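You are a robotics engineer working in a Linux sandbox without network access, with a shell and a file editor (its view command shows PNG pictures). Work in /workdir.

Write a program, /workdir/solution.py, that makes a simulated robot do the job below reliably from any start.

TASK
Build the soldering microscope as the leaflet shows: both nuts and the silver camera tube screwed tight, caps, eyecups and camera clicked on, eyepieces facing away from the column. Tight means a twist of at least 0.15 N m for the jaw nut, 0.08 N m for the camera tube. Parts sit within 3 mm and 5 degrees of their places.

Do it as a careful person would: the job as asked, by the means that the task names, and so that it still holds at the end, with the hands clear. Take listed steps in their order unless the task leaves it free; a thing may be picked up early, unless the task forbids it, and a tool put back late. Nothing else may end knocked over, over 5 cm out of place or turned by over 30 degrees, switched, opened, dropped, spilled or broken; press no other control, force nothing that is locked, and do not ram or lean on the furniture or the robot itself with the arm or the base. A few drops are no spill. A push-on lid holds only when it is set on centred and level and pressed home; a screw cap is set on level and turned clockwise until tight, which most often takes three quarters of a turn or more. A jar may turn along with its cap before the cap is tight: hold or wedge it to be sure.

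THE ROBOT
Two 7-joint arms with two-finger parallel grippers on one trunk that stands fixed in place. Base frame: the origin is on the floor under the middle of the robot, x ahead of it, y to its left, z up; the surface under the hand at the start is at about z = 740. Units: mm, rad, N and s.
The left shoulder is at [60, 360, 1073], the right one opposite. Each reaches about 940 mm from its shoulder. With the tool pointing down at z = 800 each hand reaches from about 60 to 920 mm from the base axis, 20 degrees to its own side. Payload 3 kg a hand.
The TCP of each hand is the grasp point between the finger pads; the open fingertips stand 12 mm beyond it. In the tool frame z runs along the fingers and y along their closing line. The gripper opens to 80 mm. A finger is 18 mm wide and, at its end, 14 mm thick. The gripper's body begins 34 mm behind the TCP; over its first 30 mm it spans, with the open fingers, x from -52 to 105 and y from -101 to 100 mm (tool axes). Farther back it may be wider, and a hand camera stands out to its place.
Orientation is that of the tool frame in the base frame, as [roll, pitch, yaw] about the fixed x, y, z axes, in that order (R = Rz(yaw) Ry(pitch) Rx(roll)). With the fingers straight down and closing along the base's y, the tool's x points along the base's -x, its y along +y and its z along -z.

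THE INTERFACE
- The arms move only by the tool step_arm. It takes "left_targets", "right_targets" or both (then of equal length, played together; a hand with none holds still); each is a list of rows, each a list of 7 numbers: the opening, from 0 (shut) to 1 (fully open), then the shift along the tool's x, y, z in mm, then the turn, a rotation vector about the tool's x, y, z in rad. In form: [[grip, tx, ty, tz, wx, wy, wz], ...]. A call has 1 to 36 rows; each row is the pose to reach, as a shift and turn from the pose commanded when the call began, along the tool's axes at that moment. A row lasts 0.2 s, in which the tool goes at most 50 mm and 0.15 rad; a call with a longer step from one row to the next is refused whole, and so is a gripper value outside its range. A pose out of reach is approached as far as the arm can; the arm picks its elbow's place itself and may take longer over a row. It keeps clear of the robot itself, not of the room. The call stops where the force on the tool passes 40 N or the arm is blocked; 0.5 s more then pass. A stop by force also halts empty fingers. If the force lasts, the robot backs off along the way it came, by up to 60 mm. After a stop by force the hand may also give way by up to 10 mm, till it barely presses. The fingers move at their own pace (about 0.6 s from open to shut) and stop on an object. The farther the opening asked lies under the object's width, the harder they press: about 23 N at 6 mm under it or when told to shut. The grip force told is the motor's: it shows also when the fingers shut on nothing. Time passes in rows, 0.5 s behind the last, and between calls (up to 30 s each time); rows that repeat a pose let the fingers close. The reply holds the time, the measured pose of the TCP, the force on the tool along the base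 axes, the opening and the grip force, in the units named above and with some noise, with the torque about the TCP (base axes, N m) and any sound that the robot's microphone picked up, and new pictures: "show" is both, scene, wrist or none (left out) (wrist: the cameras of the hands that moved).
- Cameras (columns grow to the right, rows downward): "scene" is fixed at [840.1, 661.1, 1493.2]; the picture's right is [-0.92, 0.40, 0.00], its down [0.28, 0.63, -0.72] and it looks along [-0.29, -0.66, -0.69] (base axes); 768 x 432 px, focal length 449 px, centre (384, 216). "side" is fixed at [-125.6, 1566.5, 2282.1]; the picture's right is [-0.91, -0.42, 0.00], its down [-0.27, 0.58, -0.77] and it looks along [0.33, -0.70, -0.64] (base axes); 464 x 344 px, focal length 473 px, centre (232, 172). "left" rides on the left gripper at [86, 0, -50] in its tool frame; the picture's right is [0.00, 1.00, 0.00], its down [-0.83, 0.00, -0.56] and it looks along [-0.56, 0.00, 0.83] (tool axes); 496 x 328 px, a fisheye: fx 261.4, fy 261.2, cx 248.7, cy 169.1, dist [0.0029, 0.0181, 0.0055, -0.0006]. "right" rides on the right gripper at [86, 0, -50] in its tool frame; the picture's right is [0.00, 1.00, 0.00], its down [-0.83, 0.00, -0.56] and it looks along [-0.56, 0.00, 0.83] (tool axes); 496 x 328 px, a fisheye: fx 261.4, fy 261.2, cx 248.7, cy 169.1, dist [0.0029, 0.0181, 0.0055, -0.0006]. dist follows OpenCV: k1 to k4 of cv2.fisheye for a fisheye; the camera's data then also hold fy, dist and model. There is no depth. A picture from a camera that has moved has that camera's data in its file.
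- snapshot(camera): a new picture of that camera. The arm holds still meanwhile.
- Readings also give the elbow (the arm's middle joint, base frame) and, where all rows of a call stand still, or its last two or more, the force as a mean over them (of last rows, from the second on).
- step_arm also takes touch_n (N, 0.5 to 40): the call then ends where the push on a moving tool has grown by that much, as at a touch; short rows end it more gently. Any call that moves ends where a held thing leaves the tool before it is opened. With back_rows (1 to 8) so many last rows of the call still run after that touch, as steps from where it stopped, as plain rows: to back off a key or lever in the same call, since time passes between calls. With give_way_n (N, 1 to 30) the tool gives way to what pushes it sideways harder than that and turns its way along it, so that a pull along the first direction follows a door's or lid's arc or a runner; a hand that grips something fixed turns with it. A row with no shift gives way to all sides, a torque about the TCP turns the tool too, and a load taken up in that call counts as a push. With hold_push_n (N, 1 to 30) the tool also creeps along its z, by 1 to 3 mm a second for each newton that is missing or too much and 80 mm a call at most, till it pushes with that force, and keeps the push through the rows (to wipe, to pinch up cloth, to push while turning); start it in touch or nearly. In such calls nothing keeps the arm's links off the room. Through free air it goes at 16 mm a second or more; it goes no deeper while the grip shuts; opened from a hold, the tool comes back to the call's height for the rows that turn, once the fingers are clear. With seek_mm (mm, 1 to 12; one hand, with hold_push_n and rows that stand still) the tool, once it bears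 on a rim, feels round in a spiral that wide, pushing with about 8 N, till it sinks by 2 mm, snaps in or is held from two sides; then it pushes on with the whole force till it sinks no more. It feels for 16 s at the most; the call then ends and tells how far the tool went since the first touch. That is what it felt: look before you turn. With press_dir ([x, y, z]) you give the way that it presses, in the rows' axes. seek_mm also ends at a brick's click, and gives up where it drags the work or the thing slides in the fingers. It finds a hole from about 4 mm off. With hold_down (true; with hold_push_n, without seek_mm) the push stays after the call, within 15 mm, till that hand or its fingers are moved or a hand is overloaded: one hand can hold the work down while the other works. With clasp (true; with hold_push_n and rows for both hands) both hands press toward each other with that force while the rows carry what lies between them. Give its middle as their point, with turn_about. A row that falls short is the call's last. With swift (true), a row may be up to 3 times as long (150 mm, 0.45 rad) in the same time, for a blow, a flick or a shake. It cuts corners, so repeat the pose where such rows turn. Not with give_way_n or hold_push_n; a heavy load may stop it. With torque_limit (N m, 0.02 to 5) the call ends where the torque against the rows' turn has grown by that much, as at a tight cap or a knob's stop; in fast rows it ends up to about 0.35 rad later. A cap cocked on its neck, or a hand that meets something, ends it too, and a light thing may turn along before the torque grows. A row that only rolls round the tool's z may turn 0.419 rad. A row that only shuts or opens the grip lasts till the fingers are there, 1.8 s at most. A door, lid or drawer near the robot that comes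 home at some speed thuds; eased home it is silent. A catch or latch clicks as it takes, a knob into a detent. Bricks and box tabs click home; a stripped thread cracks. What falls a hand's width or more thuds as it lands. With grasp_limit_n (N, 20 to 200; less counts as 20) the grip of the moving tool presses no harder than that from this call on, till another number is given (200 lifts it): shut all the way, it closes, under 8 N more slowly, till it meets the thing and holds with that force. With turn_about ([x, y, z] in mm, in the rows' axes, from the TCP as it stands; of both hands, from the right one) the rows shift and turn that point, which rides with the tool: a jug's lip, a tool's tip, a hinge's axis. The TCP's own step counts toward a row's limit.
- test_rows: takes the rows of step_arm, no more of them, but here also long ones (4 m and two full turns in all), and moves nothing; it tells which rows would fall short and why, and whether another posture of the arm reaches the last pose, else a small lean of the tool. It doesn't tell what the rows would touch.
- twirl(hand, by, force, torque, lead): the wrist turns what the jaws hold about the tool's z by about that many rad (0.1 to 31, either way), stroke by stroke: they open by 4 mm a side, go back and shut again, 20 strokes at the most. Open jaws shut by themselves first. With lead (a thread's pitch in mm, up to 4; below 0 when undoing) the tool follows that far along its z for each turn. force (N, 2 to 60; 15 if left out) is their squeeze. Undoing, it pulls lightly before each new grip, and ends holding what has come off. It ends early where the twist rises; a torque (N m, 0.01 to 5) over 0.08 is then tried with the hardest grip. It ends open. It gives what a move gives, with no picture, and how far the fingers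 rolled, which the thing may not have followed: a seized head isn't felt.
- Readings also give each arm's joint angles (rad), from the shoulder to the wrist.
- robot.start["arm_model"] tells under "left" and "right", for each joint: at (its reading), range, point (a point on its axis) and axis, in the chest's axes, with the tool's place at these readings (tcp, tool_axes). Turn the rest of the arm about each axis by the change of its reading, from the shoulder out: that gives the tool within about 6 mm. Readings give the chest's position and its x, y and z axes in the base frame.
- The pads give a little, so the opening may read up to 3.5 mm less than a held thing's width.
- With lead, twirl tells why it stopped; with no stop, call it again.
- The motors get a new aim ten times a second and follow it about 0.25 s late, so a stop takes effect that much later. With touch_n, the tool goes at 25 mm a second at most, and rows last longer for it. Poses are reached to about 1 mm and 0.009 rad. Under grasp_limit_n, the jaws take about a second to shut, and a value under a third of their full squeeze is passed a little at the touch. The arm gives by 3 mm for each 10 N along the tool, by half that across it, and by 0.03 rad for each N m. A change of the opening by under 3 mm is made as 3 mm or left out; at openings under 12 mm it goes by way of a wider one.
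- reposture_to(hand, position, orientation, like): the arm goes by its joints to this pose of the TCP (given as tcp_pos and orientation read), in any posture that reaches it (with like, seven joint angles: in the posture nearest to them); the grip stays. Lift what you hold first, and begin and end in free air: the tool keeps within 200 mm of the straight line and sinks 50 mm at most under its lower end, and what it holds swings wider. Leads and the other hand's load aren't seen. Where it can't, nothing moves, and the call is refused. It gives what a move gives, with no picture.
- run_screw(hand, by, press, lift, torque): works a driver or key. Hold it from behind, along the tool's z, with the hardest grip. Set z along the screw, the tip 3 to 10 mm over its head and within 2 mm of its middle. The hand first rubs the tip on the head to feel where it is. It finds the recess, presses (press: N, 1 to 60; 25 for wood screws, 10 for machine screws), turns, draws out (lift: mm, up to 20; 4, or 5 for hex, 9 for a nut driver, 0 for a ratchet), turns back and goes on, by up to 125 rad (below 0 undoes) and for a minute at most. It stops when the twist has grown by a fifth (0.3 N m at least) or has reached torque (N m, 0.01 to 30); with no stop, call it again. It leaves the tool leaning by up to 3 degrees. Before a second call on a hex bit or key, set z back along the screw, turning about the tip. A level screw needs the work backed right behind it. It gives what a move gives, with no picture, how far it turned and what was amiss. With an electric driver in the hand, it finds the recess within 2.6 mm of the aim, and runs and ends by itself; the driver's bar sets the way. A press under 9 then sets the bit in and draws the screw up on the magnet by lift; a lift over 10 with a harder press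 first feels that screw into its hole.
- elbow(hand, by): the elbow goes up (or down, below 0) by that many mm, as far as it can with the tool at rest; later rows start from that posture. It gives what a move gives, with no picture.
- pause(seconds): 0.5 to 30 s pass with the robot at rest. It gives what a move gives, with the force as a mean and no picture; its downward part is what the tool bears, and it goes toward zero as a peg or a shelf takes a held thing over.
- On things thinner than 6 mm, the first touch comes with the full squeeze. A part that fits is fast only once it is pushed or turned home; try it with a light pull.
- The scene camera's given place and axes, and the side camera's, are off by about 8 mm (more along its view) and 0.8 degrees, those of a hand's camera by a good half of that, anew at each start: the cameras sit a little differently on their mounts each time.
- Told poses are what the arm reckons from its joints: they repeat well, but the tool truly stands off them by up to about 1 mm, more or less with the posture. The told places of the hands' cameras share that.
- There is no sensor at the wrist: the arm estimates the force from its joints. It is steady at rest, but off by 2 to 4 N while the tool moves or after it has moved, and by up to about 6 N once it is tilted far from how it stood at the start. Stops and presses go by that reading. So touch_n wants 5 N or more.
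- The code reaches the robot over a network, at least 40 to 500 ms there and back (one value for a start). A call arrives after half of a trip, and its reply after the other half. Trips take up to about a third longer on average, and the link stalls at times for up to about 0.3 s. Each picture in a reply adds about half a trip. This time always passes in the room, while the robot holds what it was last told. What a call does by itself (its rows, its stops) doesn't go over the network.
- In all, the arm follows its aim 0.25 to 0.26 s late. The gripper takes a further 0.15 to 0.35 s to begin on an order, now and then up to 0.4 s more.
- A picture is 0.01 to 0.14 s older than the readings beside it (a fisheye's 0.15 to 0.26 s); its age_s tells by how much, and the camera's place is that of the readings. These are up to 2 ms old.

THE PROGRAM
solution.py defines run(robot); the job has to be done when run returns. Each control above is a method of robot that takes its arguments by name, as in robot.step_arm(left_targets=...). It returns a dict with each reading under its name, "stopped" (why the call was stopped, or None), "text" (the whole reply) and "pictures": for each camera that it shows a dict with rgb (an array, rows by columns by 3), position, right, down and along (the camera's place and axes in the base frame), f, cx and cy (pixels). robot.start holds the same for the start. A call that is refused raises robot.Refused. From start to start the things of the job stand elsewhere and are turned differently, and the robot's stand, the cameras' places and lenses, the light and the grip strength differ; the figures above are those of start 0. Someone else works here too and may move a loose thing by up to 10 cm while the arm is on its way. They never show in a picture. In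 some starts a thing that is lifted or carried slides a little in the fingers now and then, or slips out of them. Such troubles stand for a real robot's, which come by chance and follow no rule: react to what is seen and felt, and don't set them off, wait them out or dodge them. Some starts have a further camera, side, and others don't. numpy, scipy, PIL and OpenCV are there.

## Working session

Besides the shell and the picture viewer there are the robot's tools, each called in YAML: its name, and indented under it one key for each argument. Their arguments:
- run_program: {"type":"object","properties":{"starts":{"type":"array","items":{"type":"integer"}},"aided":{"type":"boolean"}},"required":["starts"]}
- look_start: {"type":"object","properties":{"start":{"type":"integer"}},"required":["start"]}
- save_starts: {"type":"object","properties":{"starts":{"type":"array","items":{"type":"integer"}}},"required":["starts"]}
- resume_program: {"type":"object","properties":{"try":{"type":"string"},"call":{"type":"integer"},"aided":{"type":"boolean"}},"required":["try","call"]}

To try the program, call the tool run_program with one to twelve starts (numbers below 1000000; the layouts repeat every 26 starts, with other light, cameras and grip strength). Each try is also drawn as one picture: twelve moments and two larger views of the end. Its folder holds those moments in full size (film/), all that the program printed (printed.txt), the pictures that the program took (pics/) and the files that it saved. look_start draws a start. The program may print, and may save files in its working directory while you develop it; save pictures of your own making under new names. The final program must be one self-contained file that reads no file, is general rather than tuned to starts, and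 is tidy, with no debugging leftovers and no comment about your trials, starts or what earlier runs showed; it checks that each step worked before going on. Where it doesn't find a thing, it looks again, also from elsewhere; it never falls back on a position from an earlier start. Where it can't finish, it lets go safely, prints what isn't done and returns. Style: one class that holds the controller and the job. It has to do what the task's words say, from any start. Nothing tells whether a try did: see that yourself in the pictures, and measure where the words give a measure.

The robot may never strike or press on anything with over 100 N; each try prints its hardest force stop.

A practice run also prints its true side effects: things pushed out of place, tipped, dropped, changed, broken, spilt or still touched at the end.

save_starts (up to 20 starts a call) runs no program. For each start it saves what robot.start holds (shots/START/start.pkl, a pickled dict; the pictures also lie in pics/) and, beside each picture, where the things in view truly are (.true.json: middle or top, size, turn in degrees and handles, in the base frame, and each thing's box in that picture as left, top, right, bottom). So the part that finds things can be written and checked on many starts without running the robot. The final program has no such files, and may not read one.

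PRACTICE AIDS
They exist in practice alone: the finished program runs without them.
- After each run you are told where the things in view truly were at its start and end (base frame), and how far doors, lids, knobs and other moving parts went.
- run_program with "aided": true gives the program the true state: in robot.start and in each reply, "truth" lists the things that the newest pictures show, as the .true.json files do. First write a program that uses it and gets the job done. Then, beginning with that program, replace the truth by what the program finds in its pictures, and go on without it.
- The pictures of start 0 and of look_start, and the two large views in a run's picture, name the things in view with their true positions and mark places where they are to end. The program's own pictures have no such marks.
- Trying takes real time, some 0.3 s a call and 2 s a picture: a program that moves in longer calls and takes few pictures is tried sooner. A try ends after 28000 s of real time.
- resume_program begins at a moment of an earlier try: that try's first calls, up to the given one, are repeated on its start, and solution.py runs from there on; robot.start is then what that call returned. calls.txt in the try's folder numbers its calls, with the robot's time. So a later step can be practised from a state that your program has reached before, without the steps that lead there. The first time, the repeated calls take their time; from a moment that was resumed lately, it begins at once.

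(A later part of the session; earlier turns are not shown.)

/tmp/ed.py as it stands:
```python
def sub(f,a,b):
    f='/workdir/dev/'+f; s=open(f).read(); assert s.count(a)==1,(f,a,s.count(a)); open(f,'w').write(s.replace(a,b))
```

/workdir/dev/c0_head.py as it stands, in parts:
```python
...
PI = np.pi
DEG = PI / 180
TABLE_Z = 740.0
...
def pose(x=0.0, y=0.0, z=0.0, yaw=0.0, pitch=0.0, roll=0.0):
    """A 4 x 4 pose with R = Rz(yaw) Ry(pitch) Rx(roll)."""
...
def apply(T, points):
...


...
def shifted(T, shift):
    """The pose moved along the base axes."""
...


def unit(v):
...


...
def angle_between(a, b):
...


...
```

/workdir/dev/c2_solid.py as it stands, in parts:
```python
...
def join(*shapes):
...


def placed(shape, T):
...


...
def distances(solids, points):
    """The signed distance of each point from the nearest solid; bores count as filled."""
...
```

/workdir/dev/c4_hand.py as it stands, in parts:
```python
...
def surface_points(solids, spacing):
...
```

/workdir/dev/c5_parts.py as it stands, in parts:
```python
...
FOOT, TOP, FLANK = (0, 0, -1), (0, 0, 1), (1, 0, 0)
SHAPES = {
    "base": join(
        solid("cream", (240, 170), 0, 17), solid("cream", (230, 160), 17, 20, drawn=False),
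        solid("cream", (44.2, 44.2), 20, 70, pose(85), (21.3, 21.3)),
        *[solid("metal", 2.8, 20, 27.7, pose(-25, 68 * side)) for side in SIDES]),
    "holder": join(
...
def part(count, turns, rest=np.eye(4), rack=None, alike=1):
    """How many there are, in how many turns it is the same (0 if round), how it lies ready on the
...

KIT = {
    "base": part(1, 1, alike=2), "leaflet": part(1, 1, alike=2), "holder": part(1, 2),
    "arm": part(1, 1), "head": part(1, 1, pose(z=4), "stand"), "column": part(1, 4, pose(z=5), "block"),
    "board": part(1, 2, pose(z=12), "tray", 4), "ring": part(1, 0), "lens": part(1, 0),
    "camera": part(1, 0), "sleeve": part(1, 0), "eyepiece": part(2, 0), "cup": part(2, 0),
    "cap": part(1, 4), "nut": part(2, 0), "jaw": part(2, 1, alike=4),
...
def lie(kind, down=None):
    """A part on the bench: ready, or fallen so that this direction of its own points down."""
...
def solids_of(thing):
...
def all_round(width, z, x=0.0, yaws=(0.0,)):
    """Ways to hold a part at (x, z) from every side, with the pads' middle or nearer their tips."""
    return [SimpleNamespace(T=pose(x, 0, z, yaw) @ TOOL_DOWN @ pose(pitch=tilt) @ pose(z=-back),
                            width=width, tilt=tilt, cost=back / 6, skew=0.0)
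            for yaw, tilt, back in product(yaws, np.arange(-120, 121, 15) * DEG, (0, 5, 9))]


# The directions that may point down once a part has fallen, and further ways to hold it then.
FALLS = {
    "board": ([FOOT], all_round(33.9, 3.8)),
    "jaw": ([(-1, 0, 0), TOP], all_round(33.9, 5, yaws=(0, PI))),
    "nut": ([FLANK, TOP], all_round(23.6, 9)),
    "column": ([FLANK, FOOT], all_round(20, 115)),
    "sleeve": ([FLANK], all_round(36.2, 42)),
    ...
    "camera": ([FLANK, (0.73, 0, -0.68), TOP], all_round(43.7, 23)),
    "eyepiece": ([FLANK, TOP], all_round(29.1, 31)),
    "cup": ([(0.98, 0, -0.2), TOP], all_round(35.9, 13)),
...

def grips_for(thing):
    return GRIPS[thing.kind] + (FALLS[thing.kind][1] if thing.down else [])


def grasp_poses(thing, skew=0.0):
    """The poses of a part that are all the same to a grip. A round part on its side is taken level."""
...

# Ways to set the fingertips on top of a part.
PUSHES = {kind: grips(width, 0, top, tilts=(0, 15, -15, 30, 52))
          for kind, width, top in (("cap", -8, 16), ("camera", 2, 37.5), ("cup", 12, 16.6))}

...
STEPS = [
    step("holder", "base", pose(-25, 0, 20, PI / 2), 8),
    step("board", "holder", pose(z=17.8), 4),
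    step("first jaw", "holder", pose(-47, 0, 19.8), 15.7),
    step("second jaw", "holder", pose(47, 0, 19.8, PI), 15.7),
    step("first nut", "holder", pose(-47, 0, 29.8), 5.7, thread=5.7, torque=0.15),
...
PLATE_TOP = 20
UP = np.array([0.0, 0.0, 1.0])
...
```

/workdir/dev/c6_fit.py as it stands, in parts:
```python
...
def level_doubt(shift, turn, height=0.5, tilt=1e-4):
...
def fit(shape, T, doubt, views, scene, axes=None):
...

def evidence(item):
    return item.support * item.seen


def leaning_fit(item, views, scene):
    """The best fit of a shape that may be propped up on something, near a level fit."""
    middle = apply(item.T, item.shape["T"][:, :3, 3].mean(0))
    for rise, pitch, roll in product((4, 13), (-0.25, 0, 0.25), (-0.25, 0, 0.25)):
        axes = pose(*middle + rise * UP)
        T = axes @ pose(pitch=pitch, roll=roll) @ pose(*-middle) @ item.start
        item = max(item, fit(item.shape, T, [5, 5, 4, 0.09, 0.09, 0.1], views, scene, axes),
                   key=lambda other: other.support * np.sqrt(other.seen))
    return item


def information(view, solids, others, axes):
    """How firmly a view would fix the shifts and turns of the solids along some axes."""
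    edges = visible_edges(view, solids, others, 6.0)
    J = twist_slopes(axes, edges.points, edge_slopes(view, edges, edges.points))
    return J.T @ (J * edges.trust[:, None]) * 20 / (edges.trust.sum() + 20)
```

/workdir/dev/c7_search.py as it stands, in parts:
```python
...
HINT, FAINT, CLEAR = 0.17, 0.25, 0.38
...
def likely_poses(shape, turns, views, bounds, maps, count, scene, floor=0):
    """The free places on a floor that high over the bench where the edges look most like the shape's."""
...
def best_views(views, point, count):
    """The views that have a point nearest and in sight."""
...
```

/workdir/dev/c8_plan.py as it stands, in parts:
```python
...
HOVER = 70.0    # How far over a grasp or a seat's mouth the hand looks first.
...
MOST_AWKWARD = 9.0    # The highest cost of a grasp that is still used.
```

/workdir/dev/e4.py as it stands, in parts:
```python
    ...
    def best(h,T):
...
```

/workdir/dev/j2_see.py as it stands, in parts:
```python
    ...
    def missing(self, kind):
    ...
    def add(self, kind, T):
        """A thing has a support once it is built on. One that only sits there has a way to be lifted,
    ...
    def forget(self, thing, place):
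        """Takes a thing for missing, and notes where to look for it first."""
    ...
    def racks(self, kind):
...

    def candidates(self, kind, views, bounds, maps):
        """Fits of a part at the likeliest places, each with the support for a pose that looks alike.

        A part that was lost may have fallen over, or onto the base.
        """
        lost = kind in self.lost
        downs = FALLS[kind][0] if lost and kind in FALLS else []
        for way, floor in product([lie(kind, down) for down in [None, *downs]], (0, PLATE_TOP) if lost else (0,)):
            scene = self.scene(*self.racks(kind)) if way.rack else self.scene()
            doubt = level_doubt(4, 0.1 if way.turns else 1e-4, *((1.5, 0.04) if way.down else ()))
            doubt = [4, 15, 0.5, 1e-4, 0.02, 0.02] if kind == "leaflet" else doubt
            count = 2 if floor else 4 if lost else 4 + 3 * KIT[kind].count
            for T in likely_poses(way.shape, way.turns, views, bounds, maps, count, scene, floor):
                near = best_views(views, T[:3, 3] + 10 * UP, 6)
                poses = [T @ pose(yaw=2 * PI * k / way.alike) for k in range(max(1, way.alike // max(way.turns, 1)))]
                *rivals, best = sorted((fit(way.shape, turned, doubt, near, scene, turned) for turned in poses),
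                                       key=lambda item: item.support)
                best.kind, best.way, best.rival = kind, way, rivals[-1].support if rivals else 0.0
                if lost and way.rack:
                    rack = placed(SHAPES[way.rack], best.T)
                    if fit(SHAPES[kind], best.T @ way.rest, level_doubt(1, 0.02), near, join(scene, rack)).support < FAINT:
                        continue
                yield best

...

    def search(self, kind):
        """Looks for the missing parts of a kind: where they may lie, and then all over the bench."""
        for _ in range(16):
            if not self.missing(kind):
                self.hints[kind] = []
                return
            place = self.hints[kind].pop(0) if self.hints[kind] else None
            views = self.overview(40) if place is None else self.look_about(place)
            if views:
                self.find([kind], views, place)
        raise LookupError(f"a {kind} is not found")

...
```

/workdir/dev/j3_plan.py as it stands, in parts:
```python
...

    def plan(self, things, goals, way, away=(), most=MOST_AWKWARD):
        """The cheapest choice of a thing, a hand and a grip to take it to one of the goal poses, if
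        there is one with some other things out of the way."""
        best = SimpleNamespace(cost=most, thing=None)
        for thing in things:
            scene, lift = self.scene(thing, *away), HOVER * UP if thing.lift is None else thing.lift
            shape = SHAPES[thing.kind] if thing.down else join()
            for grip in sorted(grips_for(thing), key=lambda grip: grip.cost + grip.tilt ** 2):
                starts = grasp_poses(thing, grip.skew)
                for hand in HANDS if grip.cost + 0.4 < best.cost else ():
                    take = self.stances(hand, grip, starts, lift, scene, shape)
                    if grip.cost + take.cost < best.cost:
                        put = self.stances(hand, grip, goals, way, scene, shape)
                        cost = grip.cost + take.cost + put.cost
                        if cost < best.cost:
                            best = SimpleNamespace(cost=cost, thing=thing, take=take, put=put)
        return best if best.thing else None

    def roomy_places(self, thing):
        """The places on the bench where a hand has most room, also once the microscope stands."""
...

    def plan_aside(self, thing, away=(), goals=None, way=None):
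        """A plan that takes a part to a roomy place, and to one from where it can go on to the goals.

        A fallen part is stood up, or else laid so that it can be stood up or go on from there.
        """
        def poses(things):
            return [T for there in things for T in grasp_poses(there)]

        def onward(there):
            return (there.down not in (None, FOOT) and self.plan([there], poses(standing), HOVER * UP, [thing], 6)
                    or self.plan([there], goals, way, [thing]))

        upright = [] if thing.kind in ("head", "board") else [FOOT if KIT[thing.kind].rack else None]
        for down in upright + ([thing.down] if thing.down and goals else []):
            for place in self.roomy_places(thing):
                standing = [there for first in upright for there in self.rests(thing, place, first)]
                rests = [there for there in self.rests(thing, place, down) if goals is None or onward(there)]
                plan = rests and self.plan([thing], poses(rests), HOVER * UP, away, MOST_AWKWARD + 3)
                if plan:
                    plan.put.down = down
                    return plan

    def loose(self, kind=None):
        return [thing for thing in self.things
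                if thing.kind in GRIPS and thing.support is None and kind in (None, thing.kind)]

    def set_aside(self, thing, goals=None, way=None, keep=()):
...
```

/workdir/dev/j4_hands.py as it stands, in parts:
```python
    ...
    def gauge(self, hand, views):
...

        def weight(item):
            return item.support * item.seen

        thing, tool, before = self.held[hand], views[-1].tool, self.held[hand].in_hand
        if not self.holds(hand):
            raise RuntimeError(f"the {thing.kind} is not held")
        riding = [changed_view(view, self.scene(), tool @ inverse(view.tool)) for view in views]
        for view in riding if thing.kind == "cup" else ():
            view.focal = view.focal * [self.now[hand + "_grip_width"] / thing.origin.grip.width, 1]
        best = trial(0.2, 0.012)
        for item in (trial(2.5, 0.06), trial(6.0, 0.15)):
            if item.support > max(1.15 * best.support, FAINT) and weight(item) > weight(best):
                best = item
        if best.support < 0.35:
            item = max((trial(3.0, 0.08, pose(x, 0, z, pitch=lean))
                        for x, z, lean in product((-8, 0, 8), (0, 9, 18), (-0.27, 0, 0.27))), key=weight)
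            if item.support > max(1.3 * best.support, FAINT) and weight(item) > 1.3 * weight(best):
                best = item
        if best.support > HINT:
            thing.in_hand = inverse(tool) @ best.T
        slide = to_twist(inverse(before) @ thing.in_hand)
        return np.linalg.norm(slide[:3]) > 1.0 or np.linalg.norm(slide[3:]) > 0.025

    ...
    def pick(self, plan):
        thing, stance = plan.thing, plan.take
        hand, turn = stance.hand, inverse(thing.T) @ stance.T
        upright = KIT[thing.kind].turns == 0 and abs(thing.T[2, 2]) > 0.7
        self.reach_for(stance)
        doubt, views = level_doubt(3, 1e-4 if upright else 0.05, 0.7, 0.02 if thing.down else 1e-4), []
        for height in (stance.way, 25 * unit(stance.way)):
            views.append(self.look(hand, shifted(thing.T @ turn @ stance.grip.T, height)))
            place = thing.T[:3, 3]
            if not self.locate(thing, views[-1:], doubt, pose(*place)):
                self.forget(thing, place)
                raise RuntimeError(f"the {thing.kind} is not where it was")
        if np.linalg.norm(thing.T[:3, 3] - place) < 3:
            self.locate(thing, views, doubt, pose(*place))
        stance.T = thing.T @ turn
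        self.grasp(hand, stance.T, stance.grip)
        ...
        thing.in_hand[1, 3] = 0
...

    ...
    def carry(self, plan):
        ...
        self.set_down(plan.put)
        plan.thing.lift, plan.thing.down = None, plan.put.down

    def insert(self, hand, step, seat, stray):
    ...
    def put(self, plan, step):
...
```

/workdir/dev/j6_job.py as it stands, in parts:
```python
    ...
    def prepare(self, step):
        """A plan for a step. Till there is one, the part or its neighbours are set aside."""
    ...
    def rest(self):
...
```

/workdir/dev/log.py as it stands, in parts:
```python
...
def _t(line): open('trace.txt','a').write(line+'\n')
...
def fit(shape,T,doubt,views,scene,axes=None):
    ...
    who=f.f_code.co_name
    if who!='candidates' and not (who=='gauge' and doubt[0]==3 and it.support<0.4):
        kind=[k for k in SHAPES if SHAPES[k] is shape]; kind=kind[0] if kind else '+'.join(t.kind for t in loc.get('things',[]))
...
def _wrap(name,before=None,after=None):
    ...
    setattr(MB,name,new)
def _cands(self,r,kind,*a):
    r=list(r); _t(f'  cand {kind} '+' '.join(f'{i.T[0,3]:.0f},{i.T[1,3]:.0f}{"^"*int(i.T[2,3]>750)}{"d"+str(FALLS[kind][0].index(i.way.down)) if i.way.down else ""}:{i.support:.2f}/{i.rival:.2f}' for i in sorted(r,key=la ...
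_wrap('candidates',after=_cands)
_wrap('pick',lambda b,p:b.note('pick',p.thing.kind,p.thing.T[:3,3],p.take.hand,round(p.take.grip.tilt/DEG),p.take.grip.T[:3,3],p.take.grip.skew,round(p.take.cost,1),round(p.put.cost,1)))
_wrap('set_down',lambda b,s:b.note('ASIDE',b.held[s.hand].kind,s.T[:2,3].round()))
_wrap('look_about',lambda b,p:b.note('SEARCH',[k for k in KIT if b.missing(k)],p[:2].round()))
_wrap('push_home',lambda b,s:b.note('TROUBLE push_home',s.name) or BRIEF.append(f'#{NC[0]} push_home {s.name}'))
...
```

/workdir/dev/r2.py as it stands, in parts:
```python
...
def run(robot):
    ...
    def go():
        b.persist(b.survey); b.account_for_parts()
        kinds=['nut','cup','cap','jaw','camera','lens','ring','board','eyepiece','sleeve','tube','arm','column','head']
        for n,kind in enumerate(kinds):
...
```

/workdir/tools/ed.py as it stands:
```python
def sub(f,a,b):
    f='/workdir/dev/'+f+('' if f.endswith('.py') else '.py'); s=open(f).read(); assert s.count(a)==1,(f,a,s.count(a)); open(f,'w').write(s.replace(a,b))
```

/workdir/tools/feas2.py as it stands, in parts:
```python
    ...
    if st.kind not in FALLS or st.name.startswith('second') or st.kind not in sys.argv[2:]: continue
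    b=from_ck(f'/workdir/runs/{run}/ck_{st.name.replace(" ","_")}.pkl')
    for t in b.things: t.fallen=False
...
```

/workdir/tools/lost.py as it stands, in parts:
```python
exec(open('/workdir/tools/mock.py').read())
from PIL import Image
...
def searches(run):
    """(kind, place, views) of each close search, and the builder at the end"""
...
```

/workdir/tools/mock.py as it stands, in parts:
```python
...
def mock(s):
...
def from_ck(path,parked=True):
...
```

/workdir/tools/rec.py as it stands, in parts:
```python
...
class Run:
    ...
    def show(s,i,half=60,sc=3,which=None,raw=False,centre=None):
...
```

View /tmp/a.png

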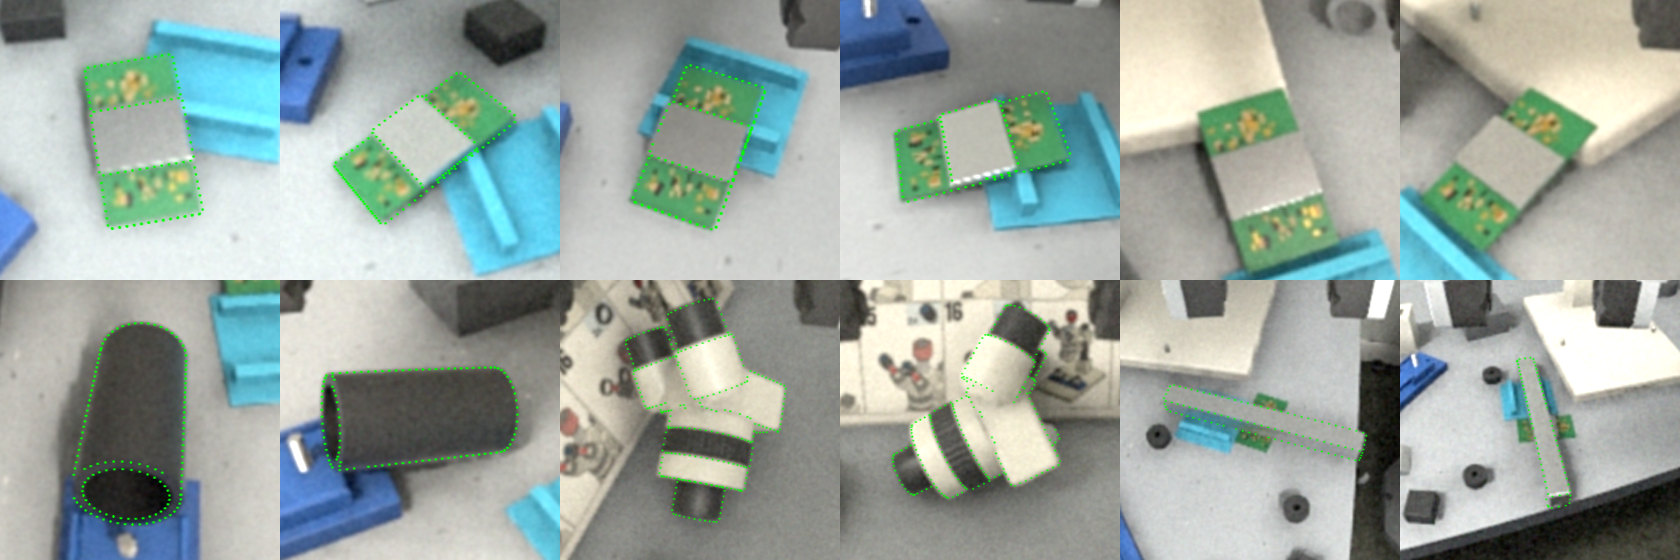

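```bash
cd /workdir; cat > /tmp/e6.py <<'EOF'
exec(open('/workdir/tools/ed.py').read())
s=open('/workdir/dev/c6_fit.py').read()
a=s.index('def evidence('); b=s.index('def information(')
s=s[:a]+'''def evidence(item):
    """How much speaks for a fit: both the share and the amount of its edges that show."""
    return item.support * np.sqrt(item.seen)


def leaning_fit(item, views, scene):
    """The best fit near a level one for a shape that is propped up on something."""
    middle, fits = apply(item.T, item.shape["T"][:, :3, 3].mean(0)), []
    for rise, pitch, roll in product((4, 13), (-0.25, 0, 0.25), (-0.25, 0, 0.25)):
        axes = pose(*middle + rise * UP)
        T = axes @ pose(pitch=pitch, roll=roll) @ pose(*-middle) @ item.T
        fits.append(fit(item.shape, T, [5, 5, 4, 0.09, 0.09, 0.1], views, scene, axes))
    return max(fits, key=evidence)


'''+s[b:]
open('/workdir/dev/c6_fit.py','w').write(s)
sub('j4_hands','''        def weight(item):
            return item.support * item.seen

''','')
sub('j4_hands','''            if item.support > max(1.15 * best.support, FAINT) and weight(item) > weight(best):''','''            if item.support > FAINT and evidence(item) > 1.15 * evidence(best):''')
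sub('j4_hands','''(-0.27, 0, 0.27))), key=weight)
            if item.support > max(1.3 * best.support, FAINT) and weight(item) > 1.3 * weight(best):''','''(-0.27, 0, 0.27))), key=evidence)
            if item.support > FAINT and evidence(item) > 1.4 * evidence(best):''')
s=open('/workdir/dev/j2_see.py').read()
a=s.index('    def candidates('); b=s.index('    def search(')
s=s[:a]+'''    def candidates(self, kind, way, views, bounds, maps, count, floor=0):
        """Fits of a part that lies in a way at the likeliest places, each with the support for a
        pose that looks alike."""
        scene = self.scene(*self.racks(kind)) if way.rack else self.scene()
        doubt = level_doubt(4, 0.1 if way.turns else 1e-4, *((1.5, 0.04) if way.down else ()))
        doubt = [4, 15, 0.5, 1e-4, 0.02, 0.02] if kind == "leaflet" else doubt
        for T in likely_poses(way.shape, way.turns, views, bounds, maps, count, scene, floor):
            near = best_views(views, T[:3, 3] + 10 * UP, 6)
            poses = [T @ pose(yaw=2 * PI * k / way.alike) for k in range(max(1, way.alike // max(way.turns, 1)))]
            *rivals, best = sorted((fit(way.shape, turned, doubt, near, scene, turned) for turned in poses),
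                                   key=lambda item: item.support)
            best.kind, best.way, best.down, best.views = kind, way, way.down, near
            best.rank, best.rival = best.support, rivals[-1].support if rivals else 0.0
            yield best

    def lost_candidates(self, kind, views, bounds, maps):
        """Fits of a part that may have fallen over, off its rack, onto the base or against something."""
        items, scene = [], self.scene(*self.racks(kind))
        for down, floor in product([None, *FALLS[kind][0]], (0, PLATE_TOP)):
            items += self.candidates(kind, lie(kind, down), views, bounds, maps, 2 if floor else 4, floor)
        for item in items:
            halves = [placed(SHAPES[kind], item.way.rest), SHAPES[item.way.rack]] if item.way.rack else []
            for half, other in zip(halves, halves[::-1]):
                if fit(half, item.T, level_doubt(1, 0.02), item.views, join(scene, placed(other, item.T))).support < FAINT:
                    item.support = 0.0
        for item in sorted(items, key=evidence)[-3:]:
            if HINT < item.support < 0.55 and not item.way.rack:
                leaning = leaning_fit(item, item.views, self.scene())
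                if evidence(leaning) > 1.2 * evidence(item):
                    item.T, item.support, item.seen, item.down = leaning.T, leaning.support, leaning.seen, item.down or FOOT
        for item in items:
            item.rank, item.rival = evidence(item) * (0.92 if item.down else 1), 1.0
        return items

    def find(self, kinds, views, place=None):
        """Adds the missing things of these kinds that the views show clearly on the bench, all over
        it or round a place, and notes where others may lie."""
        bounds, maps, items, hints = np.array(self.bounds), {}, [], {kind: [] for kind in kinds}
        if place is not None:
            bounds = np.clip(np.repeat(place[:2], 2) + [-160, 160, -160, 160], bounds[[0, 0, 2, 2]], bounds[[1, 1, 3, 3]])
        for kind in filter(self.missing, kinds):
            items += (self.lost_candidates(kind, views, bounds, maps) if kind in self.lost
                      else self.candidates(kind, lie(kind), views, bounds, maps, 4 + 3 * KIT[kind].count))
        for item in sorted(items, key=lambda item: -item.rank):
            kind, spot = item.kind, np.r_[item.T[:2, 3], TABLE_Z]
            others = [thing for thing in self.things if thing.kind != item.way.rack]
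            points = apply(item.T, surface_points(item.shape[item.shape["drawn"]], 10))
            solids = join(*[solids_of(thing) for thing in others if thing.kind != "leaflet" or kind not in self.lost])
            if not self.missing(kind) or distances(solids, points).min() < (-7 if item.down else -4):
                continue
            close = place is not None and np.linalg.norm(spot - place) < 40
            if item.support > CLEAR and (close or kind == "leaflet" or item.rival < 0.85 * item.support):
                if kind in self.lost and hints[kind]:
                    continue
                self.things = others
                self.add(kind, item.T @ item.way.rest).down = item.down
                if item.way.rack:
                    self.add(item.way.rack, item.T)
            elif (item.support > (HINT if place is None else FAINT) and not close
                  and all(np.linalg.norm(spot - hint) > 30 for hint in hints[kind])):
                hints[kind].append(spot)
        for kind in kinds:
            self.hints[kind] = hints[kind][:3] + self.hints[kind]

'''+s[b:]
open('/workdir/dev/j2_see.py','w').write(s)
sub('c5_parts','''FALLS = {
''','''FALLS = {
    "holder": ([], []),
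''')
s=open('/workdir/dev/log.py').read()
a=s.index('def _cands('); b=s.index("_wrap('pick'")
s=s[:a]+'''def _cands(self,r,kind,*a):
    r=list(r)
    if kind not in self.lost or len(a)==3: _t(f'  cand {kind} '+' '.join(f'{i.T[0,3]:.0f},{i.T[1,3]:.0f},{i.T[2,3]-740:.0f}{"d"+str(i.down) if i.down else ""}:{i.support:.2f}/{i.seen:.0f}'.replace(', ',',') for i in sorted(r,key=lambda i:-i.rank)[:5]))
    return r
_wrap('candidates',after=_cands); _wrap('lost_candidates',after=_cands)
'''+s[b:]
s=s.replace("if who!='candidates' and","if who not in('candidates','lost_candidates','leaning_fit') and")
open('/workdir/dev/log.py','w').write(s)
EOF
python /tmp/e6.py; cat > /tmp/v1.py <<'EOF'
exec(open('/workdir/tools/lost.py').read())
for run in sys.argv[1:]:
  b0,S,views=searches(run); T0=b0.things
  for kind,place,L in S:
    if kind in('nut','cap','jaw','lens','ring','camera') and run[-1]!='9' or kind not in b0.lost: continue
    b=b0; b.hints={k:[] for k in KIT}; V=views(L); old=[t for t in T0 if t.kind==kind]
    gone=min(old,key=lambda t:np.linalg.norm(t.T[:2,3]-place[:2])) if kind not in('eyepiece','cup','nut','jaw') or not any(t.T[0,3]>1500 for t in old) else next(t for t in old if t.T[0,3]>1500)
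    k=[i for i,t in enumerate(T0) if t is gone][0]; later=[t for t in T0[k+1:] if t.kind in('column','sleeve','head','arm','tube') and t.kind!=kind]
    b.things=[t for t in T0 if t is not gone and not any(t is u for u in later)]; n=len(b.things); t0=time.time(); b.find([kind],V,place)
    t=[t for t in b.things if t.kind==kind and not any(t is u for u in T0)]
    print(run[-2:],kind,place[:2],'->',(t[0].T[:3,3].round(),t[0].down,round(np.arccos(t[0].T[2,2])/DEG)) if t else [h[:2].round().tolist() for h in b.hints[kind]],round(time.time()-t0),flush=True)
EOF
export OMP_NUM_THREADS=1 OPENBLAS_NUM_THREADS=1; (timeout 570 python /tmp/v1.py 032_start52 032_start57 > /tmp/f1.txt 2>&1 &) ; timeout 570 python /tmp/v1.py 032_start54 032_start59; sleep 30; cat /tmp/f1.txt
```

```text
54 cup [390. -85.] -> (array([391., -84., 740.]), None, 0) 12
54 board [430. 249.] -> (array([423., 223., 748.]), (0, 0, -1), 17) 9
54 eyepiece [ 707. -336.] -> [[726.0, -413.0]] 5
54 eyepiece [ 726. -413.] -> (array([ 726., -412.,  786.]), (0, 0, 1), 180) 8
54 sleeve [603. 115.] -> [[668.0, 142.0]] 6
54 sleeve [668. 141.] -> (array([687., 113., 759.]), (1, 0, 0), 91) 10
54 tube [ 561. -442.] -> [[599.0, -466.0]] 8
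54 tube [ 600. -466.] -> (array([ 613., -475.,  753.]), None, 90) 3
54 arm [643. 335.] -> [[605.0, 348.0]] 21
54 arm [606. 347.] -> (array([668., 333., 756.]), (0.1, 0.84, -0.53), 45) 23
54 column [719. 245.] -> [[810.0, 305.0]] 3
54 column [811. 305.] -> (array([762., 218., 749.]), (1, 0, 0), 90) 2
54 head [ 696. -194.] -> (array([ 687., -196.,  743.]), None, 0) 24
59 jaw [631. 492.] -> (array([630., 493., 739.]), None, 0) 9
59 nut [684. 214.] -> (array([684., 216., 739.]), None, 0) 4
59 cup [545. -33.] -> (array([542., -53., 754.]), (0.98, 0, -0.2), 80) 6
59 cap [464. 340.] -> (array([464., 341., 739.]), None, 0) 4
59 jaw [631. 493.] -> (array([630., 493., 739.]), None, 0) 9
59 camera [ 665. -271.] -> (array([ 630., -267.,  740.]), None, 0) 8
59 lens [ 626. -277.] -> [] 4
59 lens [815. 560.] -> [[768.0, 454.0]] 6
59 lens [856. 562.] -> [[770.0, 454.0], [806.0, 565.0], [919.0, 561.0]] 3
59 ring [ 781. -332.] -> (array([ 780., -331.,  740.]), None, 0) 10
59 board [536. 197.] -> (array([534., 200., 739.]), (0, 0, -1), 1) 10
59 eyepiece [ 593. -144.] -> [[665.0, -141.0]] 7
59 eyepiece [ 664. -142.] -> (array([ 642., -136.,  753.]), (1, 0, 0), 89) 7
59 sleeve [ 618. -125.] -> (array([ 622., -114.,  740.]), None, 0) 8
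59 column [693. 214.] -> [[598.0, 354.0], [534.0, 91.0]] 9
59 column [601. 367.] -> [[528.0, 207.0], [636.0, 325.0]] 10
59 column [630. 158.] -> [[525.0, 183.0]] 12
59 column [509. 204.] -> (array([415., 219., 752.]), (1, 0, 0), 90) 8
59 head [796. -56.] -> (array([790., -55., 740.]), (0, 0, -1), 3) 28
52 cup [ 541. -147.] -> (array([ 540., -164.,  740.]), None, 0) 12
52 board [459. 187.] -> (array([440., 180., 749.]), (0, 0, -1), 15) 15
52 board [442. 181.] -> (array([440., 179., 749.]), (0, 0, -1), 15) 14
52 board [388. -73.] -> [] 7
52 eyepiece [ 407. -263.] -> (array([ 405., -263.,  740.]), None, 0) 6
52 sleeve [435. -40.] -> [[376.0, -56.0], [553.0, -127.0], [502.0, -137.0]] 10
52 sleeve [376. -54.] -> (array([409., -46., 758.]), (1, 0, 0), 90) 6
52 tube [ 443. -312.] -> (array([ 417., -336.,  754.]), None, 90) 6
52 column [672. 153.] -> (array([671., 152., 745.]), None, 0) 7
52 head [ 630. -243.] -> [] 31
57 cup [ 552. -146.] -> (array([ 570., -181.,  740.]), None, 0) 12
57 board [442.  72.] -> (array([444.,  73., 752.]), (0, 0, -1), 17) 14
57 board [449.  32.] -> [[444.0, 73.0], [417.0, 171.0]] 14
57 board [441.  76.] -> (array([444.,  73., 753.]), (0, 0, -1), 17) 14
57 board [450.  32.] -> [[444.0, 73.0]] 15
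57 eyepiece [ 657. -360.] -> (array([ 654., -337.,  740.]), None, 0) 6
57 sleeve [491. 161.] -> (array([497., 219., 778.]), (1, 0, 0), 107) 10
57 sleeve [411. -43.] -> [[539.0, -139.0]] 8
57 sleeve [ 498. -140.] -> [] 6
57 sleeve [412. -50.] -> [[541.0, -141.0]] 11
57 tube [437. -31.] -> [[393.0, -21.0], [441.0, 60.0]] 8
57 tube [393. -21.] -> (array([401.,  -5., 753.]), None, 90) 10
57 arm [784. 221.] -> (array([785., 220., 740.]), None, 0) 19
57 column [545.  85.] -> [[435.0, 96.0], [420.0, -19.0]] 10
57 column [432.  96.] -> (array([334.,  82., 751.]), (1, 0, 0), 90) 9
57 head [ 676. -264.] -> [[747.0, -353.0], [709.0, -365.0]] 41
```

```bash
cd /workdir; cat > /tmp/e7.py <<'EOF'
exec(open('/workdir/tools/ed.py').read())
sub('c5_parts','''np.arange(-120, 121, 15) * DEG, (0, 5, 9))]''','''np.arange(-165, 181, 15) * DEG, (0, 5, 9))]''')
sub('c5_parts','''    "eyepiece": ([FLANK, TOP], all_round(29.1, 31)),''','''    "eyepiece": ([FLANK, TOP], all_round(29.1, 31) + all_round(22.4, 7)),''')
sub('c5_parts','''

# Ways to set the fingertips on top of a part.''','''

def leaning(kind, T, lean):
    """The pose on the bench tipped about the part's own y, with its lowest point as low as before."""
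    points, tipped = surface_points(SHAPES[kind], 8), T @ pose(pitch=lean)
    return shifted(tipped, UP * (apply(T, points)[:, 2].min() - apply(tipped, points)[:, 2].min()))


# Ways to set the fingertips on top of a part.''')
s=open('/workdir/dev/j3_plan.py').read()
a=s.index('    def plan_aside('); b=s.index('    def loose(')
s=s[:a]+'''    def plan_aside(self, thing, away=(), goals=None, way=None):
        """A plan that takes a part to a roomy place, and to one from where it can go on to the goals.

        A fallen part is stood up, or else laid so that it can be stood up or go on from there.
        A squat one may be let go at a lean, from which it settles.
        """
        def poses(things, leans):
            return [leaning(thing.kind, T, lean) for there in things for T in grasp_poses(there) for lean in leans]

        def onward(there):
            return (self.plan([there], goals, way, [thing], MOST_AWKWARD, 5) or there.down not in (None, FOOT)
                    and self.plan([there], poses(standing, tips), HOVER * UP, [thing], MOST_AWKWARD, 5))

        upright = [] if thing.kind in ("head", "board") else [FOOT if KIT[thing.kind].rack else None]
        tips = (0, -0.3, 0.3) if thing.down and thing.kind in SQUAT else (0,)
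        others = [down for down in FALLS[thing.kind][0] if thing.down and goals and down[2] <= thing.down[2] < 0.9]
        others = FALLS[thing.kind][0][:1] if thing.down == TOP and goals else others
        for down in upright + others:
            for place in self.roomy_places(thing):
                standing = [there for first in upright for there in self.rests(thing, place, first)]
                rests = [there for there in self.rests(thing, place, down) if goals is None or onward(there)]
                plan = rests and self.plan([thing], poses(rests, tips), HOVER * UP, away, MOST_AWKWARD + 3)
                if plan:
                    return plan

'''+s[b:]
open('/workdir/dev/j3_plan.py','w').write(s)
sub('j3_plan','''    def plan(self, things, goals, way, away=(), most=MOST_AWKWARD):
        """The cheapest choice of a thing, a hand and a grip to take it to one of the goal poses, if
        there is one with some other things out of the way."""''','''    def plan(self, things, goals, way, away=(), most=MOST_AWKWARD, enough=0.0):
        """The cheapest choice of a thing, a hand and a grip to take it to one of the goal poses, or
        one that is cheap enough, if there is one with some other things out of the way."""''')
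sub('j3_plan','''if grip.cost + 0.4 < best.cost else ():''','''if max(grip.cost + 0.4, enough) < best.cost else ():''')
sub('c5_parts','''def grips_for(thing):''','''SQUAT = ("jaw", "nut", "cap", "ring", "lens", "camera", "cup")


def grips_for(thing):''')
sub('j4_hands','''        plan.thing.lift, plan.thing.down = None, plan.put.down
''','''        plan.thing.lift = None
        if plan.thing.down or plan.thing.kind == "column":
            self.forget(plan.thing, apply(plan.put.T, SHAPES[plan.thing.kind]["T"][:, :3, 3].mean(0)))
''')
sub('j4_hands','''0.02 if thing.down else 1e-4)''','''0.03 if thing.down else 1e-4)''')
EOF
python /tmp/e7.py; cat > tools/feas.py <<'EOF'
# offline: chain of plans that brings a fallen part to its seat
import sys
exec(open('/workdir/tools/mock.py').read())
run=sys.argv[1]; rng=np.random.default_rng(int(sys.argv[2]))
for st in STEPS:
    if st.kind not in FALLS or st.name.startswith('second') or (len(sys.argv)>3 and st.kind not in sys.argv[3:]): continue
    for down in FALLS[st.kind][0]:
        b=from_ck(f'/workdir/runs/{run}/ck_{st.name.replace(" ","_")}.pkl'); out=[]; t0=time.time()
        t=b.loose(st.kind)[0]; w=lie(st.kind,down); old=t.T[:3,3].copy()
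        for _ in range(200):
            t.T=pose(*(old[:2]+rng.normal(0,50,2)),TABLE_Z,rng.uniform(0,7))@w.rest
            if distances(b.scene(t)[1:],surface_points(solids_of(t),10)).min()>5 and t.T[0,3]>b.bounds[0]: break
        t.down=down
        def carry(p):
            u=p.thing; d=-p.put.T[2,:3]; opts=[None]+FALLS[u.kind][0]
            def miss(o):
                e=-KIT[u.kind].rest[2,:3] if o is None else np.array(o)
                return (abs(np.arccos(np.clip(d[2],-1,1))-np.arccos(unit(e)[2])) if KIT[u.kind].turns!=1 else angle_between(d,e))+0.01*(o is None and bool(KIT[u.kind].rack))
            o=min(opts,key=miss); out.append(f'{u.kind if u is not t else ""}>{o} {p.cost:.1f}@{p.take.grip.tilt/DEG:.0f} lean{miss(o)/DEG:.0f}')
            R=lie(u.kind,o).rest; T=p.put.T
            if miss(o)>0.05:
                z=T[:3,2] if abs(T[2,2])<.7 else T[:3,0]; zr=R[:3,2] if abs(T[2,2])<.7 else R[:3,0]; T=pose(*T[:2,3],TABLE_Z,np.arctan2(z[1],z[0])-np.arctan2(zr[1],zr[0]))@R
            u.T,u.down=T,o
        b.carry=carry; b.account_for_parts=lambda:None
        try: p=b.prepare(st); out.append(f'SEAT {p.cost:.1f}@{p.take.grip.tilt/DEG:.0f}')
        except RuntimeError as e: out.append('FAIL')
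        print(st.kind,down,' | '.join(out),round(time.time()-t0),flush=True)
EOF
export OMP_NUM_THREADS=1 OPENBLAS_NUM_THREADS=1; (timeout 570 python tools/feas.py 031_start21 0 board nut column sleeve cap jaw > /tmp/f1.txt 2>&1 &) ; timeout 570 python tools/feas.py 031_start21 0 ring lens tube camera eyepiece cup; cat /tmp/f1.txt
```

```text
ring (0.99, 0, -0.14) >None 7.9@90 lean17 | SEAT 1.2@0 8
ring (0, 0, 1) >(0.99, 0, -0.14) 3.1@150 lean17 | >None 2.8@60 lean17 | SEAT 1.2@0 94
lens (0.95, 0, -0.3) >None 3.0@-45 lean17 | SEAT 0.6@0 12
lens (0, 0, 1) FAIL 111
tube (0, 0, -1) SEAT 0.2@0 1
camera (1, 0, 0) >None 3.3@60 lean17 | SEAT 0.1@0 8
camera (0.73, 0, -0.68) >None 0.7@-30 lean17 | SEAT 0.1@0 8
camera (0, 0, 1) >(1, 0, 0) 2.9@-135 lean17 | >None 4.0@75 lean17 | SEAT 0.1@0 127
eyepiece (1, 0, 0) >None 5.8@60 lean0 | SEAT 0.2@0 3
eyepiece (0, 0, 1) >(1, 0, 0) 6.0@135 lean0 | >None 5.8@60 lean0 | SEAT 0.2@0 87
cup (0.98, 0, -0.2) >None 1.1@60 lean17 | SEAT 0.5@0 11
cup (0, 0, 1) FAIL 43
board (0, 0, -1) SEAT 3.3@0 0
jaw (-1, 0, 0) >(-1, 0, 0) 1.7@105 lean17 | >None 5.8@-45 lean17 | SEAT 1.4@0 21
jaw (0, 0, 1) FAIL 138
nut (1, 0, 0) >None 6.1@60 lean17 | SEAT 0.8@0 7
nut (0, 0, 1) FAIL 237
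column (1, 0, 0) FAIL 8
column (0, 0, -1) SEAT 0.8@-15 0
sleeve (1, 0, 0) FAIL 54
cap (1, 0, 0) >None 4.0@60 lean17 | SEAT 0.9@0 1
cap (0, 0, 1) FAIL 11
57 head [ 738. -354.] -> (array([ 709., -298.,  757.]), (0.34, 0.92, -0.19), 68) 36
```

```bash
cd /workdir && ls && ls dev tools && wc -l dev/*.py
```

```text
__pycache__
bak
dev
pics
runs
shots
solution.py
start0
tools
view
dev:
aid.py
ba2.pkl
c0_head.py
c1_kin.py
c2_solid.py
c3_view.py
c4_hand.py
c5_parts.py
c6_fit.py
c7_search.py
c8_plan.py
dims.py
e1.py
e2.py
e3.py
e4.py
e5.py
j1_core.py
j2_see.py
j3_plan.py
j4_hands.py
j5_screw.py
j6_job.py
lib0.py
log.py
old
r1.py
r2.py

tools:
ba.py
build.sh
core.py
crops.py
dimfit.py
ed.py
events.py
feas.py
feas2.py
geo.py
groups.py
held.py
lost.py
mock.py
mon.sh
mont.py
moved.py
offs.py
plan.py
plan2.py
rec.py
refit.py
regauge.py
sv.py
top.py
tr.sh
up.py
    14 dev/aid.py
    96 dev/c0_head.py
    81 dev/c1_kin.py
   171 dev/c2_solid.py
   130 dev/c3_view.py
    51 dev/c4_hand.py
   281 dev/c5_parts.py
   142 dev/c6_fit.py
   116 dev/c7_search.py
    72 dev/c8_plan.py
    52 dev/dims.py
    15 dev/e1.py
    41 dev/e2.py
    58 dev/e3.py
    39 dev/e4.py
    22 dev/e5.py
   235 dev/j1_core.py
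   176 dev/j2_see.py
   144 dev/j3_plan.py
   281 dev/j4_hands.py
   162 dev/j5_screw.py
    95 dev/j6_job.py
    41 dev/lib0.py
    85 dev/log.py
    15 dev/r1.py
    28 dev/r2.py
  2643 total
```

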